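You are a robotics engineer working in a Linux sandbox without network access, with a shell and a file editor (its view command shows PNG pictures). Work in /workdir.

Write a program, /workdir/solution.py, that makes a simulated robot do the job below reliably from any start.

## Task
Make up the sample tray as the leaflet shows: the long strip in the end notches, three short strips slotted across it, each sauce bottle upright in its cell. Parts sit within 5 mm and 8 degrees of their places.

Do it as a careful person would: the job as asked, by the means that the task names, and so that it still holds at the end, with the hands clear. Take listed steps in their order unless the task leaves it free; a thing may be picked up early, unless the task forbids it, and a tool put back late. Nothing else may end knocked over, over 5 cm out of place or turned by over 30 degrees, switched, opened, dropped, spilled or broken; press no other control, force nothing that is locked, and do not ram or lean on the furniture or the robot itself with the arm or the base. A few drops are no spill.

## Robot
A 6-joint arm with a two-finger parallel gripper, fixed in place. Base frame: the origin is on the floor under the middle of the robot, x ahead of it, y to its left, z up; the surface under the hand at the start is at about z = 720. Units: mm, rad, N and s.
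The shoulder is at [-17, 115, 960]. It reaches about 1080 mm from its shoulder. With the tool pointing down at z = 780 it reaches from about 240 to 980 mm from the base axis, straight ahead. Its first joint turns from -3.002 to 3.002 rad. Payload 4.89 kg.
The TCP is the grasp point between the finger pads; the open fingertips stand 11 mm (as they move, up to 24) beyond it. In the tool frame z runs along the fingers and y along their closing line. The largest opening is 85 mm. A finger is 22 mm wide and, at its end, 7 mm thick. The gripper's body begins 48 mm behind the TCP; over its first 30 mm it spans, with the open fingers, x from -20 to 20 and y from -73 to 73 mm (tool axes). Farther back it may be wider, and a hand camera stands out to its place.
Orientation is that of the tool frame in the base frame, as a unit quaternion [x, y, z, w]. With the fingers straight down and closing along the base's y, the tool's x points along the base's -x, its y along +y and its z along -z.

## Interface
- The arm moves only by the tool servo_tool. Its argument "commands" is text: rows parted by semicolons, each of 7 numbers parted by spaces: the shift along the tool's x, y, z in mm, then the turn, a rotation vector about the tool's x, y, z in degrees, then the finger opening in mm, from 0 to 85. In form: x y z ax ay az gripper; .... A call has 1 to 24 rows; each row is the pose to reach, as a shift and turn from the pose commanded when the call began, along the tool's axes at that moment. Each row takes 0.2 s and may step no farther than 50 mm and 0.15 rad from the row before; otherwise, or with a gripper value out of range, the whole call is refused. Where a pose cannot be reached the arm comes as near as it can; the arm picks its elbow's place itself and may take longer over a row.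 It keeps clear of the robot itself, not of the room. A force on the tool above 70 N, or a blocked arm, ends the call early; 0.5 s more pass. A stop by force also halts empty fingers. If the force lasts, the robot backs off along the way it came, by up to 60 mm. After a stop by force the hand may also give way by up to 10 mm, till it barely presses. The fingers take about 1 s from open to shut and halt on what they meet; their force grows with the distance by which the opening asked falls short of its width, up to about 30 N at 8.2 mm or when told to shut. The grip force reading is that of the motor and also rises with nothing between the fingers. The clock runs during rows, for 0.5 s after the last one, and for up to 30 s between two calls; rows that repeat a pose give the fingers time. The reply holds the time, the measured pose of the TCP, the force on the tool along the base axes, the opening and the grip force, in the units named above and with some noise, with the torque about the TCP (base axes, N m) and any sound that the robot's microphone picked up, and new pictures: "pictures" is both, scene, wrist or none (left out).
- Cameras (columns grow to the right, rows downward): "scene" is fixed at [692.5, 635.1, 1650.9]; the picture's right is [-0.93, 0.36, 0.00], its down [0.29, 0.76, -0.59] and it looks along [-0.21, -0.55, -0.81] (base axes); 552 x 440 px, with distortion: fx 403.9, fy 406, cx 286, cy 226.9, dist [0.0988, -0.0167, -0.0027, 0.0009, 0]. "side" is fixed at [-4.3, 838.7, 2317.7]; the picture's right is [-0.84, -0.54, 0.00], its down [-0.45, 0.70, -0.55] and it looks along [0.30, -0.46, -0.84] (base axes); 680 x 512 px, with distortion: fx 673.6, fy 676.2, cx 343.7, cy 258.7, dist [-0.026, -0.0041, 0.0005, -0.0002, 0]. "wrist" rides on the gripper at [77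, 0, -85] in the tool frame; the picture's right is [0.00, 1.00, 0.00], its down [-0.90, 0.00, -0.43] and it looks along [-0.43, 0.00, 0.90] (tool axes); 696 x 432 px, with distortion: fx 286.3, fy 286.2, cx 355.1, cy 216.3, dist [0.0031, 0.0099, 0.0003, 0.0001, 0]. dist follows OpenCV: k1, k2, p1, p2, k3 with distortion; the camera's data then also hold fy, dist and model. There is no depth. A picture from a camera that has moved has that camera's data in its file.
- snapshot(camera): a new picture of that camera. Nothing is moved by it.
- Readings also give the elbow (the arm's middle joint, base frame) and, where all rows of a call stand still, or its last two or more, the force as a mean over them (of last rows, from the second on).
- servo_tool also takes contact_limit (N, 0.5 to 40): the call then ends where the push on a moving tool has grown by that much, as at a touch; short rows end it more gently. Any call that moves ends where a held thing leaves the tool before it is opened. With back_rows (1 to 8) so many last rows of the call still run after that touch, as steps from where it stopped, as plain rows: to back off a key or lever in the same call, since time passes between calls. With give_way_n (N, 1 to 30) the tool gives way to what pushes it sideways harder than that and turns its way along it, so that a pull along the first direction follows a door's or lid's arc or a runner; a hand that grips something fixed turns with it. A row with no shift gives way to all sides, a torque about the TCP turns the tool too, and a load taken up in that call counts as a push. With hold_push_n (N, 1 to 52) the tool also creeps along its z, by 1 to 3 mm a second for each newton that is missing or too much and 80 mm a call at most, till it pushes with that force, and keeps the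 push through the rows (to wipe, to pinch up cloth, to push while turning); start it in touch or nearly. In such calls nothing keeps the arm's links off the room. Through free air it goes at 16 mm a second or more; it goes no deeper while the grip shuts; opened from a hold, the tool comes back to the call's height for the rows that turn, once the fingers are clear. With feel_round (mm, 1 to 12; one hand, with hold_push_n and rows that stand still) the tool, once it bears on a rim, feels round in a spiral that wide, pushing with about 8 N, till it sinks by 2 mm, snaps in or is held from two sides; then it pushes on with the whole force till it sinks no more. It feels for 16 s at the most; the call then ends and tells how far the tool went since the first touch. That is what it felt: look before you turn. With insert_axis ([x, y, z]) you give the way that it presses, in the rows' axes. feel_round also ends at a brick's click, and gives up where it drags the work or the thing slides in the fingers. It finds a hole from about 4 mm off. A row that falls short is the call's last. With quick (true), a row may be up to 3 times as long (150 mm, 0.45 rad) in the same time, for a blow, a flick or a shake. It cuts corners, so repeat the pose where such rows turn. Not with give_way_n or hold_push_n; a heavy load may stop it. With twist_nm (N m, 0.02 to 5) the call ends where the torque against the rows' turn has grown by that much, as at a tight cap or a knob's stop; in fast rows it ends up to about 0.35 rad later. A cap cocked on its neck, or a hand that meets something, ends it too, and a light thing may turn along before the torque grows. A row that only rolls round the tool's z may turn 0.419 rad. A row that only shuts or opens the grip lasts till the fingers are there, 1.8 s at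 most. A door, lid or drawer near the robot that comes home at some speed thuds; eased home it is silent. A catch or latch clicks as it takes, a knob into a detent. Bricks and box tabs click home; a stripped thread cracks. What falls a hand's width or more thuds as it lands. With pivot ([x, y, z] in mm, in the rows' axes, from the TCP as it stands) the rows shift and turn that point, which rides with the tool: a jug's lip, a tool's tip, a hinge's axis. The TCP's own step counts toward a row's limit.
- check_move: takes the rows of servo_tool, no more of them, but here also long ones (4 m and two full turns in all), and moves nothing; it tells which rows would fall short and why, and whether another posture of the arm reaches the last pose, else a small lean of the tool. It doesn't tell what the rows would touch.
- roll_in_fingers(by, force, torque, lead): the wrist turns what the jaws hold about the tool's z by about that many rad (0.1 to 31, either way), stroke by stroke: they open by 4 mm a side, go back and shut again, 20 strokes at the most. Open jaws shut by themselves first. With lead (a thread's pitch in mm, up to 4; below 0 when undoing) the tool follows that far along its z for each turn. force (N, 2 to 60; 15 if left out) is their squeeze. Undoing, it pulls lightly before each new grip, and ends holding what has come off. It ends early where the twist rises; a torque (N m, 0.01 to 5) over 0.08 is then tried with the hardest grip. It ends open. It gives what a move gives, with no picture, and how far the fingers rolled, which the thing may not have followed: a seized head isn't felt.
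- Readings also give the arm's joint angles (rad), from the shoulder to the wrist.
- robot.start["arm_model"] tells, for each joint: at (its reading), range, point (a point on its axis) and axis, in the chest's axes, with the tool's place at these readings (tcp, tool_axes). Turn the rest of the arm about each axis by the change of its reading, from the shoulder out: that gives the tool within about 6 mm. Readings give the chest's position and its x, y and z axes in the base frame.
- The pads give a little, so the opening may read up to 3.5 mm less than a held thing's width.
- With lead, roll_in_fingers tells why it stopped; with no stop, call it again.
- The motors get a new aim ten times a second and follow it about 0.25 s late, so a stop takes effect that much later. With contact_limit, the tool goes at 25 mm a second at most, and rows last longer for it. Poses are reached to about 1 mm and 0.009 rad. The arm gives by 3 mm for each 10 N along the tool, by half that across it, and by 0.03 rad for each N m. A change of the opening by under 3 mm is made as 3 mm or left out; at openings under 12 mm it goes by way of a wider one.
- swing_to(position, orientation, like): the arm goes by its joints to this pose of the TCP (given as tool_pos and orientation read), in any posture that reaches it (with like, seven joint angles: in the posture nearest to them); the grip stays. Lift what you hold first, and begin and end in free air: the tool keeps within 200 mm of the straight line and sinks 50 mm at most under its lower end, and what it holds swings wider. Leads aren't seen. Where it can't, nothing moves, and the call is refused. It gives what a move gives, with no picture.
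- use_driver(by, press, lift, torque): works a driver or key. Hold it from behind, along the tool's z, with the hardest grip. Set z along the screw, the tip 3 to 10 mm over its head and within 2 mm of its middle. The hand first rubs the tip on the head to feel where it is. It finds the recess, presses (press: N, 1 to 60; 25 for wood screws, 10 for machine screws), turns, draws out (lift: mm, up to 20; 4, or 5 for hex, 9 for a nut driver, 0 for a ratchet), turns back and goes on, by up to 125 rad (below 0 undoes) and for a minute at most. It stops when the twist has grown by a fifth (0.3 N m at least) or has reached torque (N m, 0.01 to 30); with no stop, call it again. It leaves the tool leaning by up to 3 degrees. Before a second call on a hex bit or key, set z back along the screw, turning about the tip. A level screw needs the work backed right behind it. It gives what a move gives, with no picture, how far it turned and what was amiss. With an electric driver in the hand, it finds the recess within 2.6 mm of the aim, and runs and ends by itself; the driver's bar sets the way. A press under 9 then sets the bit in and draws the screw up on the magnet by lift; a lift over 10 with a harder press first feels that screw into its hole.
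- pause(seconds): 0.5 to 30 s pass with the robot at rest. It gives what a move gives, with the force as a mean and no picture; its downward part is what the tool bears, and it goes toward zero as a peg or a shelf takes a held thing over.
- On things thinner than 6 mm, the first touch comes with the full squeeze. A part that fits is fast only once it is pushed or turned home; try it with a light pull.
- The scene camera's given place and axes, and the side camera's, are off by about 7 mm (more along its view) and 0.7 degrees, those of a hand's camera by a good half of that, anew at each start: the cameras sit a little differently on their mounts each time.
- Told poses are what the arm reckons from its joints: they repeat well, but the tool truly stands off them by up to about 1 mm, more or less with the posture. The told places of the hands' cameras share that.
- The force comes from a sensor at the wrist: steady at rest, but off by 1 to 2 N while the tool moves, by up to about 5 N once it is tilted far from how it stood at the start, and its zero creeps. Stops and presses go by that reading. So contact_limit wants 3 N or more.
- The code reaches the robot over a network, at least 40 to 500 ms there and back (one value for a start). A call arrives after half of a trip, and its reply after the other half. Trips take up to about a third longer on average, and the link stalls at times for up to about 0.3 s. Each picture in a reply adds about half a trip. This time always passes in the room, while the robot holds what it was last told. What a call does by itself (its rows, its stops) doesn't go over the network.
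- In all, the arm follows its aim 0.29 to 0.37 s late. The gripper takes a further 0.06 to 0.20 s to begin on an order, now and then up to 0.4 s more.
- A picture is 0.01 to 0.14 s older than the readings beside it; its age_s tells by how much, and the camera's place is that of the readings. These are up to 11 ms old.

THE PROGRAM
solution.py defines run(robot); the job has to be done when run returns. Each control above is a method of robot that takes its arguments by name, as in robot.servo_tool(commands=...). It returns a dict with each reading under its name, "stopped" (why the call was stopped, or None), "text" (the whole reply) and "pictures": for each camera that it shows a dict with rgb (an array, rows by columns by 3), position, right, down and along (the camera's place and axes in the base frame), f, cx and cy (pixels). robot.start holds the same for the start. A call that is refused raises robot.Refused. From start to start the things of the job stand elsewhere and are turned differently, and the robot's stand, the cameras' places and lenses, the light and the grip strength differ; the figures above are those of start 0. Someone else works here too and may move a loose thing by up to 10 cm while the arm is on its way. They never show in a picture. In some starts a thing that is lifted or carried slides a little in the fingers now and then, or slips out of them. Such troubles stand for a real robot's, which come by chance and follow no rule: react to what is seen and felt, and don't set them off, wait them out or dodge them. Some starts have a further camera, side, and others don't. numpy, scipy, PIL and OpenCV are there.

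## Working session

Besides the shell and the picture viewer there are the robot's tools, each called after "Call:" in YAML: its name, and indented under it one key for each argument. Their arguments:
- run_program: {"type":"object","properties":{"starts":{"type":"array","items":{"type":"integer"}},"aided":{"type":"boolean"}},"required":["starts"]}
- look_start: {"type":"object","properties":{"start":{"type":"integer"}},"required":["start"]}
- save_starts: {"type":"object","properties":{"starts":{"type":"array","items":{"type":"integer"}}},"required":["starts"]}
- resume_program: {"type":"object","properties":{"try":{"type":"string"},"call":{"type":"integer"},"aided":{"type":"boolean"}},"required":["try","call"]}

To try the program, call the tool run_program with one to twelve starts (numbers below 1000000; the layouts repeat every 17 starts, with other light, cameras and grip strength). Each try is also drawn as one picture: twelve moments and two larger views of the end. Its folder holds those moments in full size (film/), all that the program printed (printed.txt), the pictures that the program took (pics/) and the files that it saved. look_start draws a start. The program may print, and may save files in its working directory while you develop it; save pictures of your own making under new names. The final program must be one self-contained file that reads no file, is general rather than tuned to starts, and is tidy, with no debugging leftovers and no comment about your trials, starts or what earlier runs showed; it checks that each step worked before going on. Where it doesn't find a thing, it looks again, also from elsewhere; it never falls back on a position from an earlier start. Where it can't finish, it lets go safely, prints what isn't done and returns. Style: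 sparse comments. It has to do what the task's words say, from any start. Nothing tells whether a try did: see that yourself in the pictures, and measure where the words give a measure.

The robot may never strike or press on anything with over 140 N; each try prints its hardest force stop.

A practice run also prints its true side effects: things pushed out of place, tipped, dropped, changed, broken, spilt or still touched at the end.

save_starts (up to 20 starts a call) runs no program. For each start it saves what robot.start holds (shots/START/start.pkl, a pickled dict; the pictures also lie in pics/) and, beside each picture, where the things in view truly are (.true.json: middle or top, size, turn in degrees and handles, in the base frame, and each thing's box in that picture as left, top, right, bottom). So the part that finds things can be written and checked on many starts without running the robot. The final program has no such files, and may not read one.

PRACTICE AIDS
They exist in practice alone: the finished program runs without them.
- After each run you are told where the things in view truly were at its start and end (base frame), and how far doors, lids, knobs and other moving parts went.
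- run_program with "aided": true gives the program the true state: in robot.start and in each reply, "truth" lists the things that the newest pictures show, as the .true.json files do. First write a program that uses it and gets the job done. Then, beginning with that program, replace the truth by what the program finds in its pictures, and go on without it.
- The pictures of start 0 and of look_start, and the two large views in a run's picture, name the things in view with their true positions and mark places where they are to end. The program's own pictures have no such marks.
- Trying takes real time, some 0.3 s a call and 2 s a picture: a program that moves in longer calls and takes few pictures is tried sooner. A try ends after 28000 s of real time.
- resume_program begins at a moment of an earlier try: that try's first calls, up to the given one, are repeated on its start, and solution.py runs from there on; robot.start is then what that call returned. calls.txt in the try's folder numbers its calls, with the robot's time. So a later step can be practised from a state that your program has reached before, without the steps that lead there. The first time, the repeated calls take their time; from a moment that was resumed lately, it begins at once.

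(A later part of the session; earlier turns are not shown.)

```bash
cd /workdir; cat src/c_shapes.py src/d_arm.py
```

```text
# ---------------------------------------------------------------- shapes

class Prism:
    """A polygon in x and y, drawn out along z."""

    def __init__(self, polygon, low, high, stuff, tones, step):
        self.polygon, self.low, self.high = np.array(polygon, float), low, high
        self.stuff, self.tones = stuff, np.array(tones)
        points, tangents = [], []
        for a, b in zip(self.polygon, np.roll(self.polygon, -1, 0)):
            n = int(np.linalg.norm(b - a) / step + 0.3)
            points += [a + (b - a) * (k + 0.5) / n for k in range(n)]
            tangents += [unit(b - a)] * n
        self.points, self.tangents = (np.pad(v, ((0, 0), (0, 1))) for v in (points, tangents))

    def outline(self, eye):
        """Points on the silhouette seen from eye, and its outward normals there."""
        out = np.cross(self.tangents, UP)
        side_seen = ((eye - self.points) * out).sum(1) > 0
        points, normals = [], []
        for z, sign in ((self.low, -1), (self.high, 1)):
            on = side_seen != ((eye[2] - z) * sign > 0)
            p = self.points[on] + z * UP
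            n = unit(np.cross(p - eye, self.tangents[on]))
            points.append(p)
            normals.append(n * np.sign((n * (out[on] + sign * UP)).sum(1))[:, None])
        return np.vstack(points), np.vstack(normals)

    def distance(self, points):
        x, y = abs(self.polygon).max(0)
        q = abs(points - (self.low + self.high) / 2 * UP) - [x, y, (self.high - self.low) / 2]
        return np.linalg.norm(np.maximum(q, 0), axis=-1) + np.minimum(q.max(-1), 0)


class Tray(Prism):
    def distance(self, points):
        hollow = np.minimum((self.polygon.max(0) - 2 - abs(points[..., :2])).min(-1), points[..., 2] - TRAY_FLOOR)
        return np.maximum(super().distance(points), hollow)


class Bottle:
    """The origin is the middle of its foot, and z runs to the nozzle."""
    PARTS = (((17.3, 0), (BODY_R, 4), (BODY_R, 74), (11, 85)), ((CAP_R, 86), (CAP_R, 100)), ((6, 100), (1.9, BOTTLE_HIGH)))
    RADII, HEIGHTS = np.vstack(PARTS).T
    SIDE = np.c_[np.r_[HEIGHTS, HEIGHTS[::-1]] - BOTTLE_HIGH / 2, np.r_[RADII, -RADII[::-1]]]
    tones = np.array([0.7, 1, 1])

    def __init__(self, colour):
        self.stuff = colour

    def outline(self, eye):
        points, normals = [], []
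        bearing, away = np.arctan2(eye[1], eye[0]), max(np.hypot(*eye[:2]), 1e-6)

        def radial(phi):
            return np.stack([np.cos(phi), np.sin(phi), 0 * phi], -1)

        for part in map(np.array, self.PARTS):
            faces = np.vstack([[0, -1], unit(np.diff(part, axis=0))[:, ::-1] * [1, -1], [0, 1]])
            for a, b, (nr, nz) in zip(part, part[1:], faces[1:]):
                n = int(np.linalg.norm(b - a) / 4)
                r, z = (a + (b - a) * (np.arange(n)[:, None] + 0.5) / n).T
                c = (nr * r + nz * (z - eye[2])) / (nr * away)
                r, z, c = r[abs(c) < 1], z[abs(c) < 1], c[abs(c) < 1]
                for sign in (1, -1):
                    out = radial(bearing + sign * np.arccos(c))
                    points.append(out * r[:, None] + z[:, None] * UP)
                    normals.append(out * nr + nz * UP)
            for (r, z), below, above in zip(part, faces, faces[1:]):
                out = radial(np.linspace(0, 2 * np.pi, int(r * 1.5) + 6, endpoint=False))
                p = out * r + z * UP
                n1, n2 = (out * nr + nz * UP for nr, nz in (below, above))
                on = ((eye - p) * n1).sum(1) * ((eye - p) * n2).sum(1) < 0
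                n = unit(np.cross(p - eye, np.cross(UP, out)))
                points.append(p[on])
                normals.append((n * np.sign((n * (n1 + n2)).sum(1))[:, None])[on])
        points, normals = np.vstack(points), np.vstack(normals)
        rays = (points + 2 * normals)[:, None] + np.arange(-120, 121, 4)[:, None] * unit(points - eye)[:, None]
        free = (self.distance(rays) > 0).all(1)
        return points[free], normals[free]

    def distance(self, points):
        z = points[..., 2]
        side = np.hypot(points[..., 0], points[..., 1]) - np.interp(z, self.HEIGHTS, self.RADII)
        end = np.maximum(-z, z - BOTTLE_HIGH)
        return np.where(end > 0, np.hypot(end, np.maximum(side, 0)), side)


def strip_shape(half_outline):
    """The origin is the strip's middle; x runs along it and y to its top edge."""
    half = np.array(half_outline, float) - [0, STRIP_HIGH / 2]
    shape = Prism(np.vstack([half, half[::-1] * [-1, 1]]), -STRIP_THICK / 2, STRIP_THICK / 2, "card", (1, 0.7, 0.7), 4)
    shape.length = 2 * half[:, 0].max()
    x, y, _ = shape.points.T
    sides = np.array([x < 9 - shape.length / 2, x > shape.length / 2 - 9, y < -28.9, y > 28.9])
    sides = np.vstack([sides, ~sides.any(0)])
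    shape.sides = sides / sides.sum(1)[:, None]
    face = corners(np.linspace(-1, 1, int(shape.length / 10)) * (shape.length / 2 - 12), np.linspace(-20, 20, 4), [0])
    shape.face = face[np.linalg.norm(face[:, None] - shape.points, axis=2).min(1) > 6]
    return shape


BOARD = Prism(rectangle(*BOARD_SIZE), -BOARD_THICK, 0, "wood", (1, 1, 1), 15)
TRAY = Tray(rectangle(*TRAY_SIZE), 0, TRAY_HIGH, "tray", (0, 2.5, 2.5), 5)
LONG = strip_shape([(91.5, 0), (91.5, 20), (99.5, 20), (99.5, 58), (49, 58), (49, 29), (45, 29), (45, 58), (2, 58), (2, 29)])
SHORT = strip_shape([(2, 29), (2, 0), (44.5, 0), (44.5, 58)])
BOTTLES = {colour: Bottle(colour) for colour in ROWS[0]}
ON_EDGE, ON_SIDE = turn(X, 90), turn(Y, 90)
UNSEEN = 0.4


@cache
def skin(shape):
    points = np.mgrid[-100:101:4, -100:101:4, 0:125:4].reshape(3, -1).T
    return points[abs(shape.distance(points)) <= 2]


class Thing:
    def __init__(self, shape, T, support=1.0):
        self.shape, self.pose, self.support = shape, T, support

    @property
    def is_bottle(self):
        return isinstance(self.shape, Bottle)

    @property
    def name(self):
        return f"{self.shape.stuff} bottle" if self.is_bottle else "long strip" if self.shape is LONG else "short strip"

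    @property
    def top(self):
        return self.pose[:3, 2 if self.is_bottle else 1]

    @property
    def upright(self):
        return self.top[2] > 0.97

    @property
    def middle(self):
        return apply(self.pose, self.is_bottle * BOTTLE_HIGH / 2 * UP)

    def moved(self, T):
        return Thing(self.shape, T @ self.pose, self.support)

    def distance(self, points):
        return self.shape.distance(apply(inverse(self.pose), points))

    def skin(self):
        return apply(self.pose, skin(self.shape))

    def spheres(self):
        if self.is_bottle:
            heights = np.array([20, 34, 48, 62, 92, 108, 122])
            return np.c_[apply(self.pose, np.outer(heights, UP)), np.interp(heights, Bottle.HEIGHTS, Bottle.RADII)]
        half = self.shape.length / 2 - 1
        points = corners(np.linspace(-half, half, int(half / 7)), np.linspace(-28, 28, 5), [0])
        return np.c_[apply(self.pose, points), np.ones(len(points))]

    def overlaps(self, other):
        if self.is_bottle or other.is_bottle:
            bottle, rest = (self, other) if self.is_bottle else (other, self)
            spheres = bottle.spheres()
            return (rest.distance(spheres[:, :3]) - spheres[:, 3]).min() < -9
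        return np.mean(other.distance(self.spheres()[:, :3]) < 6) > 0.3


# ---------------------------------------------------------------- finding things

def in_sight(points, eye, things):
    rays = points[:, None] + np.arange(3, 170, 3)[:, None] * unit(eye - points)[:, None]
    free = np.ones(len(points), bool)
    for thing in things:
        free &= (thing.distance(rays) > 0.6).all(1)
    return free


def edges(view, shape, T, reach, among=()):
    """Looks for the shape's outline within reach (mm) of where the pose T puts it."""
    eye = view.pose[:3, 3]
    points, normals = shape.outline(apply(inverse(T), eye))
    points, normals = apply(T, points), normals @ T[:3, :3].T
    seen = view.sample(view.clear, view.project(np.vstack([points, eye])))[:-1] > 0.9
    if view.held and view.held.shape is not shape:
        among = [*among, view.held]
    seen[seen] = in_sight((points + 1.5 * normals)[seen], eye, among) & in_sight((points - normals)[seen], eye, among)
    points, normals = points[seen], normals[seen]
    if not len(points):
        return points, normals, *np.zeros((3, 0))
    at = view.project(points)
    pixel = 1 / np.linalg.norm(view.project(points + normals) - at, axis=1)
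    span = np.maximum(reach / pixel, 2)
    steps = np.arange(-np.ceil(span.max()) - 4, np.ceil(span.max()) + 4.1, 0.5)
    across = unit(view.project(points + normals) - at)
    line = at[:, None] + steps[:, None] * across[:, None]
    along = across[:, None, ::-1] * [1, -1]
    rgb = np.mean([view.sample(view.rgb, line + k * along) for k in (-1.5, -0.5, 0.5, 1.5)], 0)
    change = gaussian_filter1d(rgb, 2, axis=1, order=1) @ [[1 / 3, 1, 0], [1 / 3, -1, 1], [1 / 3, 0, -1]]
    slope = 2 * np.linalg.norm(change * shape.tones, axis=2)
    like = view.sample(view.like(shape.stuff), line)
    score = np.sqrt(slope / (rgb.mean(2) + 20)) * (0.15 + np.roll(like, 4, 1)) * (1 - 0.7 * np.roll(like, -5, 1))
    score *= (slope >= np.roll(slope, 1, 1)) & (slope >= np.roll(slope, -1, 1)) & (abs(steps) <= span[:, None])
    score *= view.sample(view.clear, line) * (1 - 0.4 * (steps / span[:, None]) ** 2)
    i, k = np.arange(len(points)), np.clip(score.argmax(1), 1, len(steps) - 2)
    a, b, c = slope[i, k - 1], slope[i, k], slope[i, k + 1]
    offset = steps[k] + 0.25 * np.clip((a - c) / np.minimum(a - 2 * b + c, -1e-9), -1, 1)
    return points, normals, offset * pixel, pixel, ramp(score[i, k], 0.05, 0.15)


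def fit(views, shape, T, freedom, reaches=(8, 4, 2, 1.5), among=(), about=None, calibrate=False):
    """Moves the pose T till the outline lies on the pictures' edges.

    freedom says how far it may shift (mm) and turn (degrees) in the frame about (else on the base's axes).
    Returns the pose and the share of the visible outline that the pictures bear out.
    """
    about = pose(T[:3, 3]) if about is None else about
    axes = about[:3, :3]
    camera = views[0].camera
    prior = 1 / np.r_[np.maximum(freedom, 1e-4), (4, 4, 4, 0.4, 0.4, 0.4) if calibrate else [1e-4] * 6, 0.5] ** 2
    x = np.zeros(13)
    support = 0
    for reach in reaches:
        rows, found = [], [edges(view, shape, T, reach, among) for view in views]
        for view, (p, n, _, pixel, _) in zip(views, found):
            V = view.pose
            rows.append(np.c_[n @ axes, np.radians(np.cross(p - about[:3, 3], n)) @ axes,
                              -n @ V[:3, :3], -np.radians(np.cross(p - V[:3, 3], n)) @ V[:3, :3], pixel])
        J = np.vstack(rows)
        offset, pixel, strength = (np.concatenate([f[k] for f in found]) for k in (2, 3, 4))
        if strength.sum() < 8:
            return T, 0
        noise, step = 0.5 * pixel + 0.2, np.r_[np.zeros(12), x[12]]
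        x[12] = 0
        for slack in (1, 1, 0.5, 0.5, 0.25, 0.25, 0.15, 0.15):
            miss = offset - J @ step
            weight = strength / noise ** 2 / (1 + (miss / np.maximum(slack * reach, 1.5 * noise)) ** 2) ** 2
            step = np.linalg.solve(J.T * weight @ J + np.diag(prior), J.T * weight @ offset - prior * x)
        x += step
        T = about @ twist(step) @ inverse(about) @ T
        about = about @ pose(step[:3])
        if calibrate:
            camera.seat = camera.seat @ twist(step[6:])
        support = np.sum(strength * (abs(offset - J @ step) < 2 * noise)) / max(len(offset), 20)
    return T, support


def search(views, stuff, frame, area, slices, yaws=(0,), count=1, cell=2.5, rim=6, spacing=(22, 22)):
    """Where in the frame's area the pictures agree on a body of that stuff with these level slices."""
    xs, ys = (np.arange(low, high, cell) for low, high in area)
    grid = np.stack(np.meshgrid(xs, ys, [0]), -1)[:, :, 0]
    maps = []
    for z, _ in slices:
        total, seen = 0, 0
        for view in views:
            pixels = view.project(apply(frame, grid + z * UP))
            clear = view.sample(view.clear, pixels)
            total, seen = total + clear * view.sample(view.like(stuff), pixels), seen + clear
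        maps.append((total / np.maximum(seen, 1)) ** 2)
    scores = np.zeros((len(yaws), len(ys), len(xs)), np.float32)
    for score, yaw in zip(scores, yaws):
        for image, (_, polygon) in zip(maps, slices):
            half = int((np.linalg.norm(polygon, axis=1).max() + rim) / cell) + 2
            inside = np.zeros((2 * half + 1,) * 2, np.uint8)
            cv2.fillPoly(inside, [np.round((polygon @ turn(UP, yaw)[:2, :2].T / cell + half) * 16).astype(np.int32)], 1, shift=4)
            out = cv2.distanceTransform(1 - inside, cv2.DIST_L2, 3) * cell
            ring = (out > cell) & (out <= rim + cell)
            kernel = inside / inside.sum() - ring / ring.sum()
            score += cv2.filter2D(image, -1, kernel.astype(np.float32), borderType=cv2.BORDER_CONSTANT) / len(slices)
    best = scores.max(0)
    results = []
    for _ in range(count):
        j, i = np.unravel_index(best.argmax(), best.shape)
        if best[j, i] < 0.15:
            break
        yaw = yaws[scores[:, j, i].argmax()]
        results.append((frame @ pose((xs[i], ys[j], 0), turn(UP, yaw)), best[j, i]))
        best[(abs((grid - grid[j, i]) @ turn(UP, yaw))[..., :2] < spacing).all(2)] = 0
    return results


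@cache
def stencils(shape, half=110, cell=2.5):
    """A grid in a plane, the part of it that is searched, and the spectra of the strip's outline and face at many turns."""
    size = next_fast_len(int((2 * half + shape.length) / cell) + 8)
    xs = cell * (np.arange(size) - size // 2)
    grid = np.stack(np.meshgrid(xs, xs, [0]), -1)[:, :, 0]
    turns = [turn(UP, yaw) for yaw in range(0, 360, 5 if shape is LONG else 10)]
    kernels = np.zeros((2, len(turns), size, size), np.complex64)
    for R, outline, face in zip(turns, *kernels):
        directions = (shape.tangents @ R.T @ [1, 1j, 0]) ** 2
        for kernel, points, values in ((outline, shape.points, -directions.conj()), (face, shape.face, 0.5)):
            i, j, _ = np.round(-points @ R.T / cell).astype(int).T
            np.add.at(kernel, (j, i), values / len(points))
    return grid, (abs(grid) <= half).all(2), turns, fft2(kernels)


def search_planes(views, shape, planes):
    """Poses in these planes at which the strip's outline meets edges in the pictures, the best first."""
    grid, inside, turns, kernels = stencils(shape)
    results = []
    for plane in planes:
        points = apply(plane, grid)
        lines, plain, seen = np.zeros((3, *inside.shape), np.complex64)
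        for view in views:
            if unit(view.pose[:3, 3] - plane[:3, 3]) @ plane[:3, 2] < 0.25:
                continue
            pixels = view.project(points)
            weight = view.sees(points, pixels) * facing(view.pose[:3, 3] - points, plane[:3, 2])
            (uy, vy), (ux, vx) = (np.moveaxis(np.gradient(pixels, axis=a), -1, 0) for a in (0, 1))
            xx, xy, yy = np.moveaxis(view.sample(view.grain, pixels), -1, 0)
            u, v = ux + 1j * uy, vx + 1j * vy
            trace = xx * abs(u) ** 2 + 2 * xy * (u * v.conj()).real + yy * abs(v) ** 2
            lines += weight * (xx + yy) * (xx * u * u + 2 * xy * u * v + yy * v * v) / (trace + 1e-9)
            plain += weight * (view.sample(view.like("brown"), pixels) - 1 - xx - yy)
            seen += weight
        plain -= UNSEEN / 2 * ramp(seen.real, 0.5, 0)
        maps = fft2(np.array([lines, plain]) / np.maximum(seen.real, 0.5))
        scores = ifft2(maps[0] * kernels[0] + maps[1] * kernels[1]).real
        best = np.where(inside, scores.max(0), -1)
        for _ in range(4):
            j, i = np.unravel_index(best.argmax(), best.shape)
            if best[j, i] > 0:
                results.append((plane @ pose(grid[j, i], turns[scores[:, j, i].argmax()]), best[j, i]))
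            best[np.linalg.norm(grid - grid[j, i], axis=2) < 40] = -1
    return [T for T, _ in sorted(results, key=lambda r: -r[1])]


def facing(sight, normal):
    """How much a look along sight tells about a flat face."""
    return np.minimum(abs((sight * normal).sum(-1)) * 450 / (sight ** 2).sum(-1), 1) ** 3


def match(views, shape, poses):
    """How well the pictures show the strip at each pose: an edge along every side, and a plain brown face."""
    n = len(shape.points)
    points = np.vstack([shape.points, shape.points + shape.tangents, shape.face]) @ poses[:, :3, :3].transpose(0, 2, 1) + poses[:, None, :3, 3]
    total, seen = 0, 0
    for view in views:
        pixels = view.project(points)
        dx, dy = np.moveaxis(unit(pixels[:, n:2 * n] - pixels[:, :n]), -1, 0)
        pixels = pixels[:, n:]
        xx, xy, yy = np.moveaxis(view.sample(view.grain, pixels), -1, 0)
        lines = (xx - yy)[:, :n] * (dy * dy - dx * dx) - 4 * xy[:, :n] * dx * dy
        plain = (view.sample(view.like("brown"), pixels) - 1 - xx - yy)[:, n:]
        weight = view.sees(points[:, n:], pixels) * facing(view.pose[:3, 3] - poses[:, :3, 3], poses[:, :3, 2])[:, None]
        total, seen = total + weight * np.c_[lines, plain], seen + weight
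    values = total / np.maximum(seen, 0.5)
    sides = values[:, :n] @ shape.sides.T
    return 0.65 * sides.mean(1) + 0.35 * sides.min(1) + 0.5 * (values - UNSEEN * ramp(seen, 0.5, 0))[:, n:].mean(1)


def climb(views, shape, T, spread, rounds=12):
    """Improves a strip's pose by random steps in its own frame. Returns the pose and its match."""
    chance, spread = np.random.default_rng(0), np.array(spread, float)
    for _ in range(rounds):
        steps = chance.normal(size=(60, 6)) * spread
        best = steps[np.argsort(-match(views, shape, np.array([T @ twist(step) for step in steps])))[:8]]
        T, spread = T @ twist(best.mean(0)), 0.5 * spread + 0.4 * best.std(0)
    return T, match(views, shape, T[None])[0]


def tumbled(views, shape, middle, count=5):
    """Poses of a bottle near that point, lying any way, at which its colour fills its outline."""
    chance = np.random.default_rng(0)
    axes = unit(chance.normal(size=(6000, 3)))
    feet = middle + chance.uniform(-35, 35, axes.shape) - BOTTLE_HIGH / 2 * axes
    heights = np.array([8, 25, 42, 59, 74, 93, 108])[:, None]
    spine, score = feet[:, None] + heights * axes[:, None], 0
    for view in views:
        side = unit(np.cross(spine - view.pose[:3, 3], axes[:, None])) * np.interp(heights, Bottle.HEIGHTS, Bottle.RADII)
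        for out, weight in ((0, 0.4), (0.7, 0.3), (-0.7, 0.3), (1.5, -0.25), (-1.5, -0.25)):
            score += weight * view.sample(view.like(shape.stuff), view.project(spine + out * side)).mean(1)
    return [pose(feet[k], swing(UP, axes[k])) for k in np.argsort(-score)[:count]]


def circle(r):
    return r * np.array([[np.cos(a), np.sin(a)] for a in np.arange(16) * np.pi / 8])


# ---------------------------------------------------------------- the arm

class Setback(Exception):
    """A step did not work; the job looks again and retries."""


def hand_spheres(gap):
    """The hand and its camera as spheres (x, y, z, radius) in the tool frame."""
    g, tip = gap / 2, tip_length(gap)
    finger = [[x, g + 3.5, tip - z, 3.5] for x in (-8, 0, 8) for z in (3.5, 11, 19, 27, 35)]
    finger += [[x, g + 9.5, tip - z, 3.5] for x in (-5, 5) for z in (10, 18)]
    finger += [[x, g + 10, tip - z, 7] for x in (-7, 7) for z in (28, 38, 48)] + [[0, g / 2 + 36, -58, 17]]
    body = [[0, 0, -z, 40] for z in (88, 125, 165, 205)] + [[77, 0, -95, 24], [45, 0, -115, 24]]
    return np.vstack([finger, np.array(finger) * [1, -1, 1, 1], body])


class Arm:
    def __init__(self, robot):
        self.robot, self.camera, self.opening = robot, Camera(), 85
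        self.held = None
        self.read(robot.start)
        self.aim = self.tool
        model = robot.start["arm_model"]
        points, axes = np.array(model["point"]), np.array(model["axis"])
        self.shoulder = points[0] + robot.start["chest position"]
        self.offset = (points[5] - points[0]) @ axes[1]
        self.upper, self.fore = (np.linalg.norm(np.cross(points[b] - points[a], axes[1])) for a, b in ((1, 3), (3, 4)))
        self.most_pitch = np.degrees(model["range"][4][1])
        self.wrist_length = abs((points[6] - points[5]) @ axes[5])
        self.hand_length = abs((model["tcp"] - points[5]) @ axes[6])

    def read(self, reply):
        self.reply, self.gap = reply, reply["finger_gap"]
        self.tool = pose(reply["tool_pos"], Rotation.from_quat(reply["orientation"]).as_matrix())

    def posture(self, T):
        """The middles of the three wrist joints and the last joint's angle, with the tool at T."""
        wrist = T[:3, 3] - self.hand_length * T[:3, 2]
        out = wrist - self.shoulder
        across = turn(UP, heading(out) - np.degrees(np.arcsin(min(self.offset / np.hypot(*out[:2]), 1)))) @ Y
        back = unit(np.cross(across, T[:3, 2]))
        middle = wrist + self.wrist_length * back
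        return np.array([wrist, middle, middle - self.offset * across]), heading(back @ T[:3, :2])

    def spheres(self, T, gap):
        hand = hand_spheres(gap)
        return np.vstack([np.c_[self.posture(T)[0], [72] * 3], np.c_[apply(T, hand[:, :3]), hand[:, 3]]])

    def reaches(self, T):
        joints, roll = self.posture(T)
        stretch, back, across = joints[2] - self.shoulder, joints[1] - joints[0], unit(joints[1] - joints[2])
        length, out = np.linalg.norm(stretch), np.cross(across, UP)
        if not 260 < length < self.upper + self.fore - 6 or abs(roll) > 165 or abs(across @ T[:3, 2]) > 0.92:
            return False
        bend = np.degrees(np.arccos((self.fore ** 2 + length ** 2 - self.upper ** 2) / (2 * self.fore * length)))
        return angle(stretch, UP) + bend + heading((-back @ out, -back[2])) < self.most_pitch - 3

    def way(self, A, B, step, swing_step):
        """Poses from A to B in even steps (mm, degrees), turning the way round that the last joint allows."""
        axis, tilt = unit(np.cross(A[:3, 2], B[:3, 2])), angle(A[:3, 2], B[:3, 2])
        start, swung, end = (self.posture(T)[1] for T in (A, pose(B[:3, 3], turn(axis, tilt) @ A[:3, :3]), B))
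        spin = (swung - start + 180) % 360 - 180 + start - end
        shares = np.linspace(0, 1, int(max(apart(A, B) / step, np.hypot(tilt, spin) / swing_step)) + 2)
        return [pose(A[:3, 3] + s * (B - A)[:3, 3], turn(axis, s * tilt) @ A[:3, :3] @ turn(UP, s * spin)) for s in shares]

    def send(self, poses, **options):
        rows = [(*untwist(inverse(self.aim) @ T), self.opening) for T in poses]
        self.read(self.robot.servo_tool(commands="; ".join(" ".join(f"{v:.3f}" for v in row) for row in rows), **options))
        self.aim = poses[-1]

    def move(self, goal=None, opening=None, step=40, touch=None, push=None, look=False):
        """Goes straight to the goal. With touch (N) it ends at a contact and says so; with push (N) it keeps one."""
        self.opening = self.opening if opening is None else opening
        options = {"contact_limit": touch} if touch else {"hold_push_n": push} if push else {}
        poses = self.way(self.aim, self.aim if goal is None else goal, step, min(7, step / 4))[1:]
        while poses:
            start, batch, poses = self.aim, poses[:24], poses[24:]
            if look and not poses:
                options["pictures"] = "wrist"
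            self.send(batch, **options)
            stopped = self.reply["stopped"] or ""
            if "row's line" in stopped:
                way = untwist(inverse(start) @ self.aim)
                self.aim = start @ twist(way * (apply(inverse(start), self.tool[:3, 3]) @ way[:3] / max(way[:3] @ way[:3], 1e-6)))
                return True
            if not stopped and np.linalg.norm(self.reply["force"]) > 25:
                self.send([start, *batch][-2::-1])
                raise Setback("the hand has run into something")
            if push:
                self.aim = self.tool
            if stopped or "out of reach" in self.reply["text"] or apart(self.aim, self.tool) > 8:
                self.aim = self.tool
                raise Setback(stopped or "the hand did not get there")
        return False

    def shift(self, by, **options):
        return self.move(shifted(self.aim, by), **options)

    def holds(self):
        lost = "left the tool" in (self.reply.get("stopped") or "") or self.reply["grip_force"] < 1.5
        return self.held is not None and not lost and self.gap > (3 if self.held.is_bottle else 1.2)

    def bulk(self, T):
        """Hand and load as spheres round the TCP, on the base's axes."""
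        spheres = np.vstack([hand_spheres(min(self.gap, 60))] + ([self.held.spheres()] if self.held else []))
        return np.c_[spheres[:, :3] @ T[:3, :3].T, spheres[:, 3]]

    def depth(self, T):
        """How far hand and load reach below the TCP."""
        return (self.bulk(T) @ [0, 0, -1, 1]).max()

    def lifted(self, T, level):
        """The pose raised to that level, and drawn in where the arm would not reach so far."""
        T = shifted(T, max(level - T[2, 3], 0) * UP)
        inward = unit((self.shoulder - T[:3, 3]) * [1, 1, 0])
        return next(filter(self.reaches, (shifted(T, by * inward) for by in range(0, 80, 10))), T)

    def travel(self, goal, height, opening=None, look=False):
        """Goes to the goal, crossing with the hand and its load above that height."""
        step = 28 if self.held else 45
        level = height + max(self.depth(self.aim), self.depth(goal))
        if self.aim[2, 3] < level - 2:
            self.move(self.lifted(self.aim, level), step=step)
        over = self.lifted(goal, level)
        if apart(over, goal) > 2:
            self.move(over, opening, step)
        self.move(goal, opening, step, look=look)
        return self.view() if look else None

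    def view(self):
        if "wrist" not in (self.reply.get("pictures") or {}):
            self.move(look=True)
        return View(self.reply["pictures"]["wrist"], self.camera, self.tool, self.gap, self.held and self.held.moved(self.tool))
```

```bash
cd /workdir; cat src/e_job.py
```

```text
# ---------------------------------------------------------------- the work place

EYE, SIGHT = np.array([77, 0, -84]), unit(np.array([-0.27, 0, 1]))
DETOURS = sorted(product(range(0, 61, 12), range(-48, 49, 6), range(-48, 49, 6)), key=lambda d: np.hypot(d[0] / 2, np.hypot(*d[1:])))
BOARD_AREA, WORK_AREA, TABLE_AREA = ((-150, 150), (-420, 420)), ((-190, 180), (-600, 600)), ((-190, 320), (-600, 680))
TABLE = Prism(rectangle(800, 1220), -50, 0, None, (), 400)
BALL = Prism(rectangle(50, 50), 0, 48, None, (), 30)
IN_RAIL = pose((0, 0, 31), ON_EDGE)
ANY_WAY = (20, 20, 10, 15, 15, 15)
SEAT = TRAY_FLOOR + STRIP_HIGH / 2
STAGES = [[Thing(LONG, pose((0, 0, SEAT), turn(UP, 90) @ ON_EDGE))],
          [Thing(SHORT, pose((0, k * PITCH, SEAT), ON_EDGE)) for k in (-1, 0, 1)],
          [Thing(BOTTLES[colour], pose((x * PITCH, (1.5 - k) * PITCH, TRAY_FLOOR)))
           for x, row in zip((0.5, -0.5), ROWS) for k, colour in enumerate(row)]]
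PLACES = sum(STAGES, [])


class Bench:
    """Looks at the work place and keeps track of what is where."""

    def __init__(self, arm):
        self.arm = arm
        self.board = self.tray = None
        self.loose, self.rails, self.others, self.filled = [], [], [], []
        self.surveys, self.chance = 0, np.random.default_rng(0)
        self.fell_at = None

    def level(self, height):
        return self.board[2, 3] + height

    @property
    def headroom(self):
        return self.level(TRAY_FLOOR + BOTTLE_HIGH + 20)

    def over_tray(self, point, margin=0):
        return (abs(apply(inverse(self.tray), point)[:2]) < np.array(TRAY_SIZE) / 2 + margin).all()

    def ground(self, point):
        """The height of what a thing would stand on at that point."""
        if self.over_tray(point):
            return self.level(TRAY_FLOOR)
        on_board = (abs(apply(inverse(self.board), point)[:2]) < np.array(BOARD_SIZE) / 2 + 3).all()
        return self.level(0 if on_board else -BOARD_THICK)

    def grounded(self, T, height=0):
        return shifted(T, (self.ground(T[:3, 3]) + height - T[2, 3]) * UP)

    def stances(self, T):
        """The pose on the ground there; near an edge, on the ground of either side."""
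        return [shifted(T, (z - T[2, 3]) * UP) for z in {self.ground(T[:3, 3] + [*step, 0]) for step in circle(12)}]

    def in_tray(self, without=None):
        return [place.moved(self.tray) for place in self.filled if place is not without]

    def things(self, without=None):
        loose = [t for t in self.loose if t is not without]
        return loose + self.in_tray(without) + self.rails + self.others + [Thing(TRAY, self.tray)]

    def around(self, point, without=None):
        """The known things that may hide something at that point."""
        return [t for t in self.things(without) if t not in self.rails and t.distance(point) < 150]

    def wall_room(self, T):
        """The room that wrist and hand leave to the leaflet and to the table's end, where a wall with a ledge may stand."""
        spheres = self.arm.spheres(T, 60)
        x, y, z = apply(inverse(self.board), spheres[:, :3]).T
        back = max([175] + [apply(inverse(self.board), t.middle)[0] + 55 for t in self.loose])
        return (np.minimum(592 + y, np.maximum(back + 0.5 * z - x, z - 270)) - spheres[:, 3]).min()

    def floor(self):
        return [Thing(BOARD, self.board), Thing(TABLE, self.board @ pose((TABLE_EDGE + 400, 0, -BOARD_THICK)))]

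    def room(self, spheres, without=None, floor=True):
        """The least distance from the spheres to anything known."""
        things = self.things(without) + floor * self.floor()
        return min((t.distance(spheres[:, :3]) - spheres[:, 3]).min() for t in things)

    def hand_room(self, T, gap, without=None, floor=True, shut=None):
        """The room for the hand on its way in to T and as it shuts there; far below zero where the arm can't get there."""
        before = T @ pose((0, 0, -60))
        if not all(self.arm.reaches(P) and self.wall_room(P) > 4 for P in (T, before)):
            return -100
        stages = ((60, gap), (25, gap), (0, gap), (0, shut or gap))
        return self.room(np.vstack([self.arm.spheres(T @ pose(-back * UP), opening) for back, opening in stages]), without, floor)

    def least_heights(self, spheres, points):
        """How high over these points of the board the TCP has to be for its spheres to clear all; also as a mean near by."""
        def cells(p):
            return tuple(np.clip((np.moveaxis(p[..., :2], -1, 0) + 700) / 2, 0, 699).round().astype(int))

        tops = np.zeros((700, 700))
        skins = apply(inverse(self.board), np.vstack([t.skin() for t in self.things()]))
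        np.maximum.at(tops, cells(skins), skins[:, 2])
        reach = np.hypot(*spheres[:, :2].T) + spheres[:, 3] + 4
        order = np.argsort(-reach)
        drops = np.maximum.accumulate((spheres[:, 3] - spheres[:, 2])[order])
        heights = 0
        for z in np.arange(0, tops.max() + 6, 6):
            away = 2 * cv2.distanceTransform(np.uint8(tops <= z - 6), cv2.DIST_L2, 5)
            heights = np.maximum(heights, z + np.interp(-away, -reach[order], drops, left=-np.inf))
        return heights[cells(points)], cv2.blur(heights, (25, 25))[cells(points)]

    def route(self, way):
        """Level legs in place of the straight way, each as its end point, that keep low and pass over little."""
        arm = self.arm
        start, goal = apply(inverse(self.board), [way[0][:3, 3], way[-1][:3, 3]]) * [1, 1, 0]
        stops = np.vstack([goal + np.pad(circle(66), ((0, 0), (0, 1))), corners(range(-80, 131, 42), range(-420, 421, 42), [0])])
        stops = [p for p in stops if all(self.wall_room(pose(apply(self.board, p + arm.depth(T) * UP), T[:3, :3])) > 0
                                         for T in (way[0], way[-1]))]
        nodes = np.array([start, goal, *stops])[:, :2]
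        legs = nodes - nodes[:, None]
        points = nodes[:, None, None] + np.linspace(0, 1, 70)[:, None] * legs[:, :, None]
        least, near = (h.max(2) for h in self.least_heights(np.vstack([arm.bulk(T) for T in way]), points))
        cost = np.linalg.norm(legs, axis=2) * (least - least.min() + 10) + 50 * np.maximum(near - least, 0) + 1500
        after, k = dijkstra(cost, indices=1, return_predecessors=True)[1], 0
        while k != 1:
            yield apply(self.board, (*nodes[after[k]], least[k, after[k]] + 20))
            k = after[k]

    def carry(self, goal, look=False):
        """Takes the held part to the goal; where all other parts are known, low down, so that a fall does little harm."""
        arm = self.arm
        if len(self.loose + self.filled) < len(PLACES) - 1:
            return arm.travel(goal, self.headroom, look=look)
        way = arm.way(arm.aim, goal, np.inf, 5)
        points = np.array([arm.aim[:3, 3], *self.route(way)])
        lengths = np.cumsum(np.linalg.norm(np.diff(points[:, :2], axis=0), axis=1) + 1)
        for point, share in zip(points[1:], lengths / lengths[-1]):
            if arm.aim[2, 3] < point[2] - 2:
                arm.move(arm.lifted(arm.aim, point[2]), step=28)
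            arm.move(arm.lifted(pose(point, way[round(share * (len(way) - 1))][:3, :3]), point[2]), step=28)
            self.check_hold()
        arm.move(goal, step=28, look=look)
        return arm.view() if look else None

    def check_hold(self):
        if not self.arm.holds():
            raise Setback(f"the {self.arm.held.name} slipped out")

    def free_spots(self, near, yaws):
        """Poses on the board, the nearest to that point of it first."""
        spots = sorted(corners(range(-100, 101, 25), range(-350, 351, 35), [0]), key=lambda p: np.linalg.norm(p - near))
        return [self.board @ pose(spot, turn(UP, yaw)) for spot, yaw in product(spots, yaws)]

    def look(self, at, distance, yaw=0, tilt=0, roll=0):
        """A picture of the point from that far off, with the hand turned against the board as nearly as given as it can."""
        arm = self.arm
        for less, more_tilt, more_roll in DETOURS:
            R = turn(X, more_roll) @ turn(Y, more_tilt) @ turn(UP, yaw - less * np.sign(yaw)) @ turn(Y, tilt) @ turn(X, roll)
            R = self.board[:3, :3] @ R @ DOWN
            goal = pose(at - R @ (SIGHT * distance + EYE), R)
            goal[2, 3] = max(goal[2, 3], self.headroom + arm.depth(goal))
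            if self.wall_room(goal) > 15 and abs(arm.posture(goal)[1]) < 160 and arm.reaches(goal):
                return arm.travel(goal, self.headroom, None if arm.held else 85, look=True)
        raise Setback("there is no place to look from")

    def overview(self):
        """Pictures along the board, each time from slightly different places."""
        x, y = ((0, 0), (35, 40), (-30, -35))[self.surveys % 3]
        self.surveys += 1
        stations = np.array([370, 235, 40, -160, -340]) + y
        if apply(inverse(self.board), self.arm.aim[:3, 3])[1] < 0:
            stations = stations[::-1]
        return [self.look(apply(self.board, (x, s, 40)), 400) for s in stations]

    def tray_views(self, turns, distance=240):
        yaw = heading((inverse(self.board) @ self.tray)[:3, 0])
        return [self.look(apply(self.tray, TRAY_HIGH * UP), distance, yaw + a, tilt, roll) for a, tilt, roll in turns]

    def find_board(self):
        views = [View(picture, Camera()) for name, picture in self.arm.robot.start["pictures"].items() if name != "wrist"]
        views.append(self.arm.view())
        top = pose((0, 0, 720 + BOARD_THICK))
        for bearing in (0, 40, -40, None):
            found = search(views, "wood", top, ((-500, 1400), (-1300, 1300)), [(0, BOARD.polygon)], range(-90, 90, 3), cell=10, rim=20)
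            if found and found[0][1] > 0.35:
                break
            if bearing is None:
                raise Setback("the board is not to be seen")
            views.append(self.arm.travel(pose(R=turn(UP, bearing)) @ pose((560, 80, 1120), DOWN), 1030, look=True))
        self.board = found[0][0]
        if self.board[:2, 0] @ self.board[:2, 3] < 0:
            self.board = self.board @ pose(R=turn(UP, 180))

    def get_bearings(self):
        """Finds the board and the tray, learns the wrist camera on them, and finds the parts."""
        if self.board is None:
            self.find_board()
        views = self.overview()
        spots = apply(self.board, corners(range(-130, 131, 10), range(-400, 401, 10), [0]))
        tones = np.vstack([v.sample(v.tones, v.project(spots))[v.sample(v.clear, v.project(spots)) > 0.9] for v in views])
        self.arm.camera.wood = np.median(tones[tones[:, 0] > np.median(tones[:, 0])], 0)
        for T, _ in search(views, "wood", self.board, ((-280, 280), (-580, 580)), [(0, BOARD.polygon)], range(-6, 7, 2), cell=5, rim=15):
            self.board, _ = fit(views, BOARD, T, (30, 30, 0, 0, 0, 5), (15, 10, 5, 3))
        self.find_tray(views, least=0.15)
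        near = self.tray_views(((90, 0, 0), (90, -22, 0), (0, -22, 0), (-90, -22, 0), (-90, 0, 0), (0, 0, 0)), 230)
        tray, support = fit(near + views, TRAY, self.tray, (30, 30, 0, 0, 0, 10), (10, 6, 3, 2, 1.5), calibrate=True)
        if support < 0.7:
            self.arm.camera.seat = np.eye(4)
            raise Setback("the pictures of the tray do not agree")
        self.board, _ = fit(views, BOARD, tray @ inverse(self.tray) @ self.board, (30, 30, 0, 0, 0, 5), (12, 6, 3, 2))
        self.tray = tray
        self.find_parts(views)

    def fit_tray(self, views, T, reaches):
        among = [place.moved(T) for place in self.filled] + [t for t in self.loose if t.distance(T[:3, 3]) < 200]
        return fit(views, TRAY, T, (30, 30, 0, 0, 0, 10), reaches, among)

    def find_tray(self, views, least=0.45):
        slices = [(TRAY_HIGH, TRAY.polygon), (TRAY_HIGH / 2, TRAY.polygon)]
        found = [T for T, _ in search(views, "tray", self.board, ((-130, 130), (-380, 380)), slices, range(-90, 90, 5), count=4)]
        found += [] if self.tray is None else [self.tray]
        tray, support = max((self.fit_tray(views, T, (10, 5, 3, 2)) for T in found), key=lambda f: f[1], default=(None, 0))
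        if support < least:
            raise Setback("the tray is not to be seen")
        self.tray = tray

    def follow_tray(self, views):
        """Brings the tray's pose up to date, looking farther afield if it has been moved."""
        tray, support = self.fit_tray(views, self.tray, (4, 2, 1.5))
        if support < 0.6 or apart(tray, self.tray) > 3:
            self.find_tray(self.overview())
            tray, support = self.fit_tray(self.tray_views(((0, -15, 15), (0, 0, -15))), self.tray, (4, 2, 1.5))
            if support < 0.5:
                raise Setback("the tray is not to be seen")
        self.tray = tray

    def open_places(self):
        """The empty places of the first stage that is not finished."""
        return next(filter(None, ([place for place in stage if place not in self.filled] for stage in STAGES)), [])

    def missing(self, shape):
        return sum(t.shape is shape for t in PLACES) - sum(t.shape is shape for t in self.filled + self.loose)

    def is_new(self, thing):
        return not any(thing.overlaps(t) for t in self.in_tray() + self.loose)

    def adopt(self, things, least):
        for thing in sorted(things, key=lambda t: -t.support - 0.15 * (t.shape is LONG)):
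            if thing.support > least and self.missing(thing.shape) > 0 and self.is_new(thing):
                self.loose.append(thing)

    def blobs(self, views, colour, heights, count):
        """Patches of that colour that no known part accounts for."""
        found = [(T @ pose(z * UP), score) for z in heights for T, score in search(views, colour, self.board, WORK_AREA, [(z, circle(19))], count=12)]
        return [T for T, score in sorted(found, key=lambda f: -f[1])
                if score > 0.25 and all(t.distance(T[:3, 3]) > 12 for t in self.in_tray() + self.loose)][:count]

    def find_parts(self, views, found=()):
        self.loose, found = [], list(found)
        for colour, shape in BOTTLES.items():
            if self.missing(shape):
                for T, _ in search(views, colour, self.board, WORK_AREA, [(58, circle(18)), (88, circle(10))], count=6):
                    found += [Thing(shape, *fit(views, shape, P, (20, 20, 0, 0, 0, 0))) for P in self.stances(T)]
                for T, _ in search(views, colour, self.board, TABLE_AREA, [(14, Bottle.SIDE)], range(0, 360, 10), count=4):
                    T = self.grounded(T, BODY_R) @ pose((-BOTTLE_HIGH / 2, 0, 0), ON_SIDE)
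                    found.append(Thing(shape, *fit(views, shape, T, (20, 20, 2, 1, 1, 15))))
        for shape in filter(self.missing, (LONG, SHORT)):
            top_edge = [(59, rectangle(shape.length, 4))]
            for T, _ in search(views, "cut", self.board, BOARD_AREA, top_edge, count=8, cell=2, rim=8, spacing=(60, 20)):
                T, support = fit(views, shape, T @ IN_RAIL, (20, 20, 0, 0, 0, 3))
                off_rail = min((apart(rail.pose @ IN_RAIL, T) for rail in self.rails), default=0) > 15
                found.append(Thing(shape, T, support - 0.15 * off_rail))
        self.adopt(found, 0.4)
        for shape in filter(self.missing, BOTTLES.values()):
            guesses = [T for blob in self.blobs(views, shape.stuff, (20, 50, 80, 110), 4) for T in tumbled(views, shape, blob[:3, 3])]
            self.adopt([Thing(shape, *fit(views, shape, T, ANY_WAY, (12, 8, 4, 2), self.around(T[:3, 3]), pose(apply(T, 50 * UP))))
                        for T in guesses], 0.45)
        self.others = [Thing(BALL, T @ pose(-25 * UP)) for T in self.blobs(views, "red", (25,), 2)]
        if not self.rails:
            self.rails = [Thing(Prism(rectangle(t.shape.length - 20, 22), 0, 14, None, (), 10), t.pose @ inverse(IN_RAIL))
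                          for t in self.loose if not t.is_bottle]

    def all_round(self, point):
        return [self.look(point, 240, 0, tilt, roll) for tilt, roll in ((-22, -30), (-22, 30), (25, 30), (25, -30))]

    def cover(self, views, without=None):
        for view in views:
            view.cover(np.vstack([t.skin() for t in self.things(without)]))

    def rests(self, strip, slack):
        """Whether a strip could lie so: on something, and not in it."""
        return self.is_new(strip) and abs(self.room(np.pad(strip.skin(), ((0, 0), (0, 1))))) < slack

    def strips_in(self, views, shape, planes):
        """Fallen strips that the pictures may show near these planes, the likeliest first."""
        self.cover(views)
        guesses = [T for T in search_planes(views, shape, planes) if self.rests(Thing(shape, T), 15)][:24]
        strips = [Thing(shape, *climb(views, shape, T, (4, 4, 5, 8, 8, 4), 8)) for T in guesses]
        return sorted((t for t in strips if t.support > 0.1 and self.rests(t, 7)), key=lambda t: -t.support)

    def candidates(self, views, shape):
        """Yields what may be a fallen strip: first near where it fell, and level ones before those that lean."""
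        leans = [turn(UP, yaw) @ turn(X, tilt) for tilt, step in ((30, 45), (60, 30), (85, 30)) for yaw in range(0, 360, step)]
        spots = [self.tray[:3, 3]] + [rail.pose[:3, 3] for rail in self.rails[self.surveys % 2::2]]
        for k, spot in enumerate(spots if self.fell_at is None else [self.fell_at, *spots, self.fell_at]):
            centre = self.grounded(pose(spot, self.board[:3, :3]), 35)
            near = views + self.all_round(centre[:3, 3])
            tiles = [centre] if k else [centre] + [self.board @ pose((x, y, 35)) for x in (-90, 110) for y in range(-480, 541, 204)]
            yield from self.strips_in(near, shape, [shifted(T, z * UP) for T in tiles for z in (-45, -33, -20, -5, 10, 25)])[:3]
            centre = centre @ twist(self.chance.normal(size=6) * (5, 5, 5, 4, 4, 9) * (k > 0))
            planes = [centre @ pose(R[:, 2] * depth, R) for R in leans for depth in range(-120, 121, 15) if abs(R[2, 2] * depth) < 65]
            yield from self.strips_in(near, shape, planes)[:3]

    def find_fallen(self, views, shape):
        seen = []
        for strip in self.candidates(views, shape):
            if all(strip.support > 1.2 * t.support or np.linalg.norm(strip.middle - t.middle) > 25 for t in seen):
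                self.examine(strip)
                seen.append(strip)
                if strip.support > 0.21:
                    break
        self.adopt(sorted(seen, key=lambda t: t.support)[-1:], 0.16)

    def examine(self, strip):
        """Looks at a fallen strip from all round and corrects its pose."""
        views = self.all_round(strip.middle)
        self.cover(views, strip)
        tries = [climb(views, strip.shape, strip.pose @ pose(R=turn(UP, yaw)), (3, 3, 4, 6, 6, 3)) for yaw in (0, 180)]
        strip.pose, strip.support = max(tries, key=lambda t: t[1])
        flat = self.flattened(strip.pose)
        if abs(strip.pose[2, 2]) > 0.998 and apart(flat, strip.pose) < 3:
            strip.pose, _ = climb(views, strip.shape, flat, (1, 1, 0, 0, 0, 1))

    def flattened(self, T):
        """A strip's pose once it has sunk flat on the ground."""
        return self.grounded(pose(T[:3, 3], swing(T[:3, 2], np.sign(T[2, 2]) * UP) @ T[:3, :3]), STRIP_THICK / 2)

    def survey(self):
        """Finds everything anew, whatever may have happened to it."""
        views = self.overview()
        self.find_tray(views)
        near = self.tray_views(((0, -20, 20), (0, 5, -20)))
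        self.follow_tray(near)
        self.loose = []
        self.filled = [place for place in self.filled if self.measure(place, near).support > 0.27]
        self.find_parts(views, [seen for seen in (self.measure(place, near) for place in self.open_places()) if seen.support > 0.6])
        for shape in filter(self.missing, {place.shape for place in self.open_places() if not place.is_bottle}):
            self.find_fallen(views, shape)

    def measure(self, place, views):
        """The part that is to be in that place, as the pictures show it."""
        meant = place.moved(self.tray)
        freedom, reaches = ((5, 5, 0, 0, 0, 0), (6, 3, 2, 1.5)) if place.is_bottle else ((1, 1, 1, 1, 1, 1), (3, 2, 1.5))
        return Thing(place.shape, *fit(views, place.shape, meant.pose, freedom, reaches, self.around(meant.middle, place)))

    def in_rail(self, strip):
        return strip.upright and abs(strip.middle[2] - self.level(IN_RAIL[2, 3])) < 4

    def inspect(self, thing):
        """Looks at a loose part from near by and corrects its pose."""
        if thing.is_bottle and thing.upright:
            views, freedom = [self.look(thing.middle, 205)], (20, 20, 0, 0, 0, 0)
        elif thing.is_bottle:
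            views, freedom = [self.look(thing.middle, 260, 0, tilt, roll) for tilt, roll in ((-15, -20), (10, 10))], ANY_WAY
        elif self.in_rail(thing):
            yaw = (heading((inverse(self.board) @ thing.pose)[:3, 0]) + 90) % 180 - 90
            views, freedom = [self.look(thing.middle, 220, yaw, roll=roll) for roll in (-14, 14)], (20, 20, 0, 0, 0, 5)
        else:
            views = None
            self.examine(thing)
        if views:
            among = self.around(thing.middle, thing)
            thing.pose, thing.support = fit(views, thing.shape, thing.pose, freedom, among=among, about=pose(thing.middle))
        if thing.support < (0.45 if views else 0.15):
            raise Setback(f"the {thing.name} is not where it was")
```

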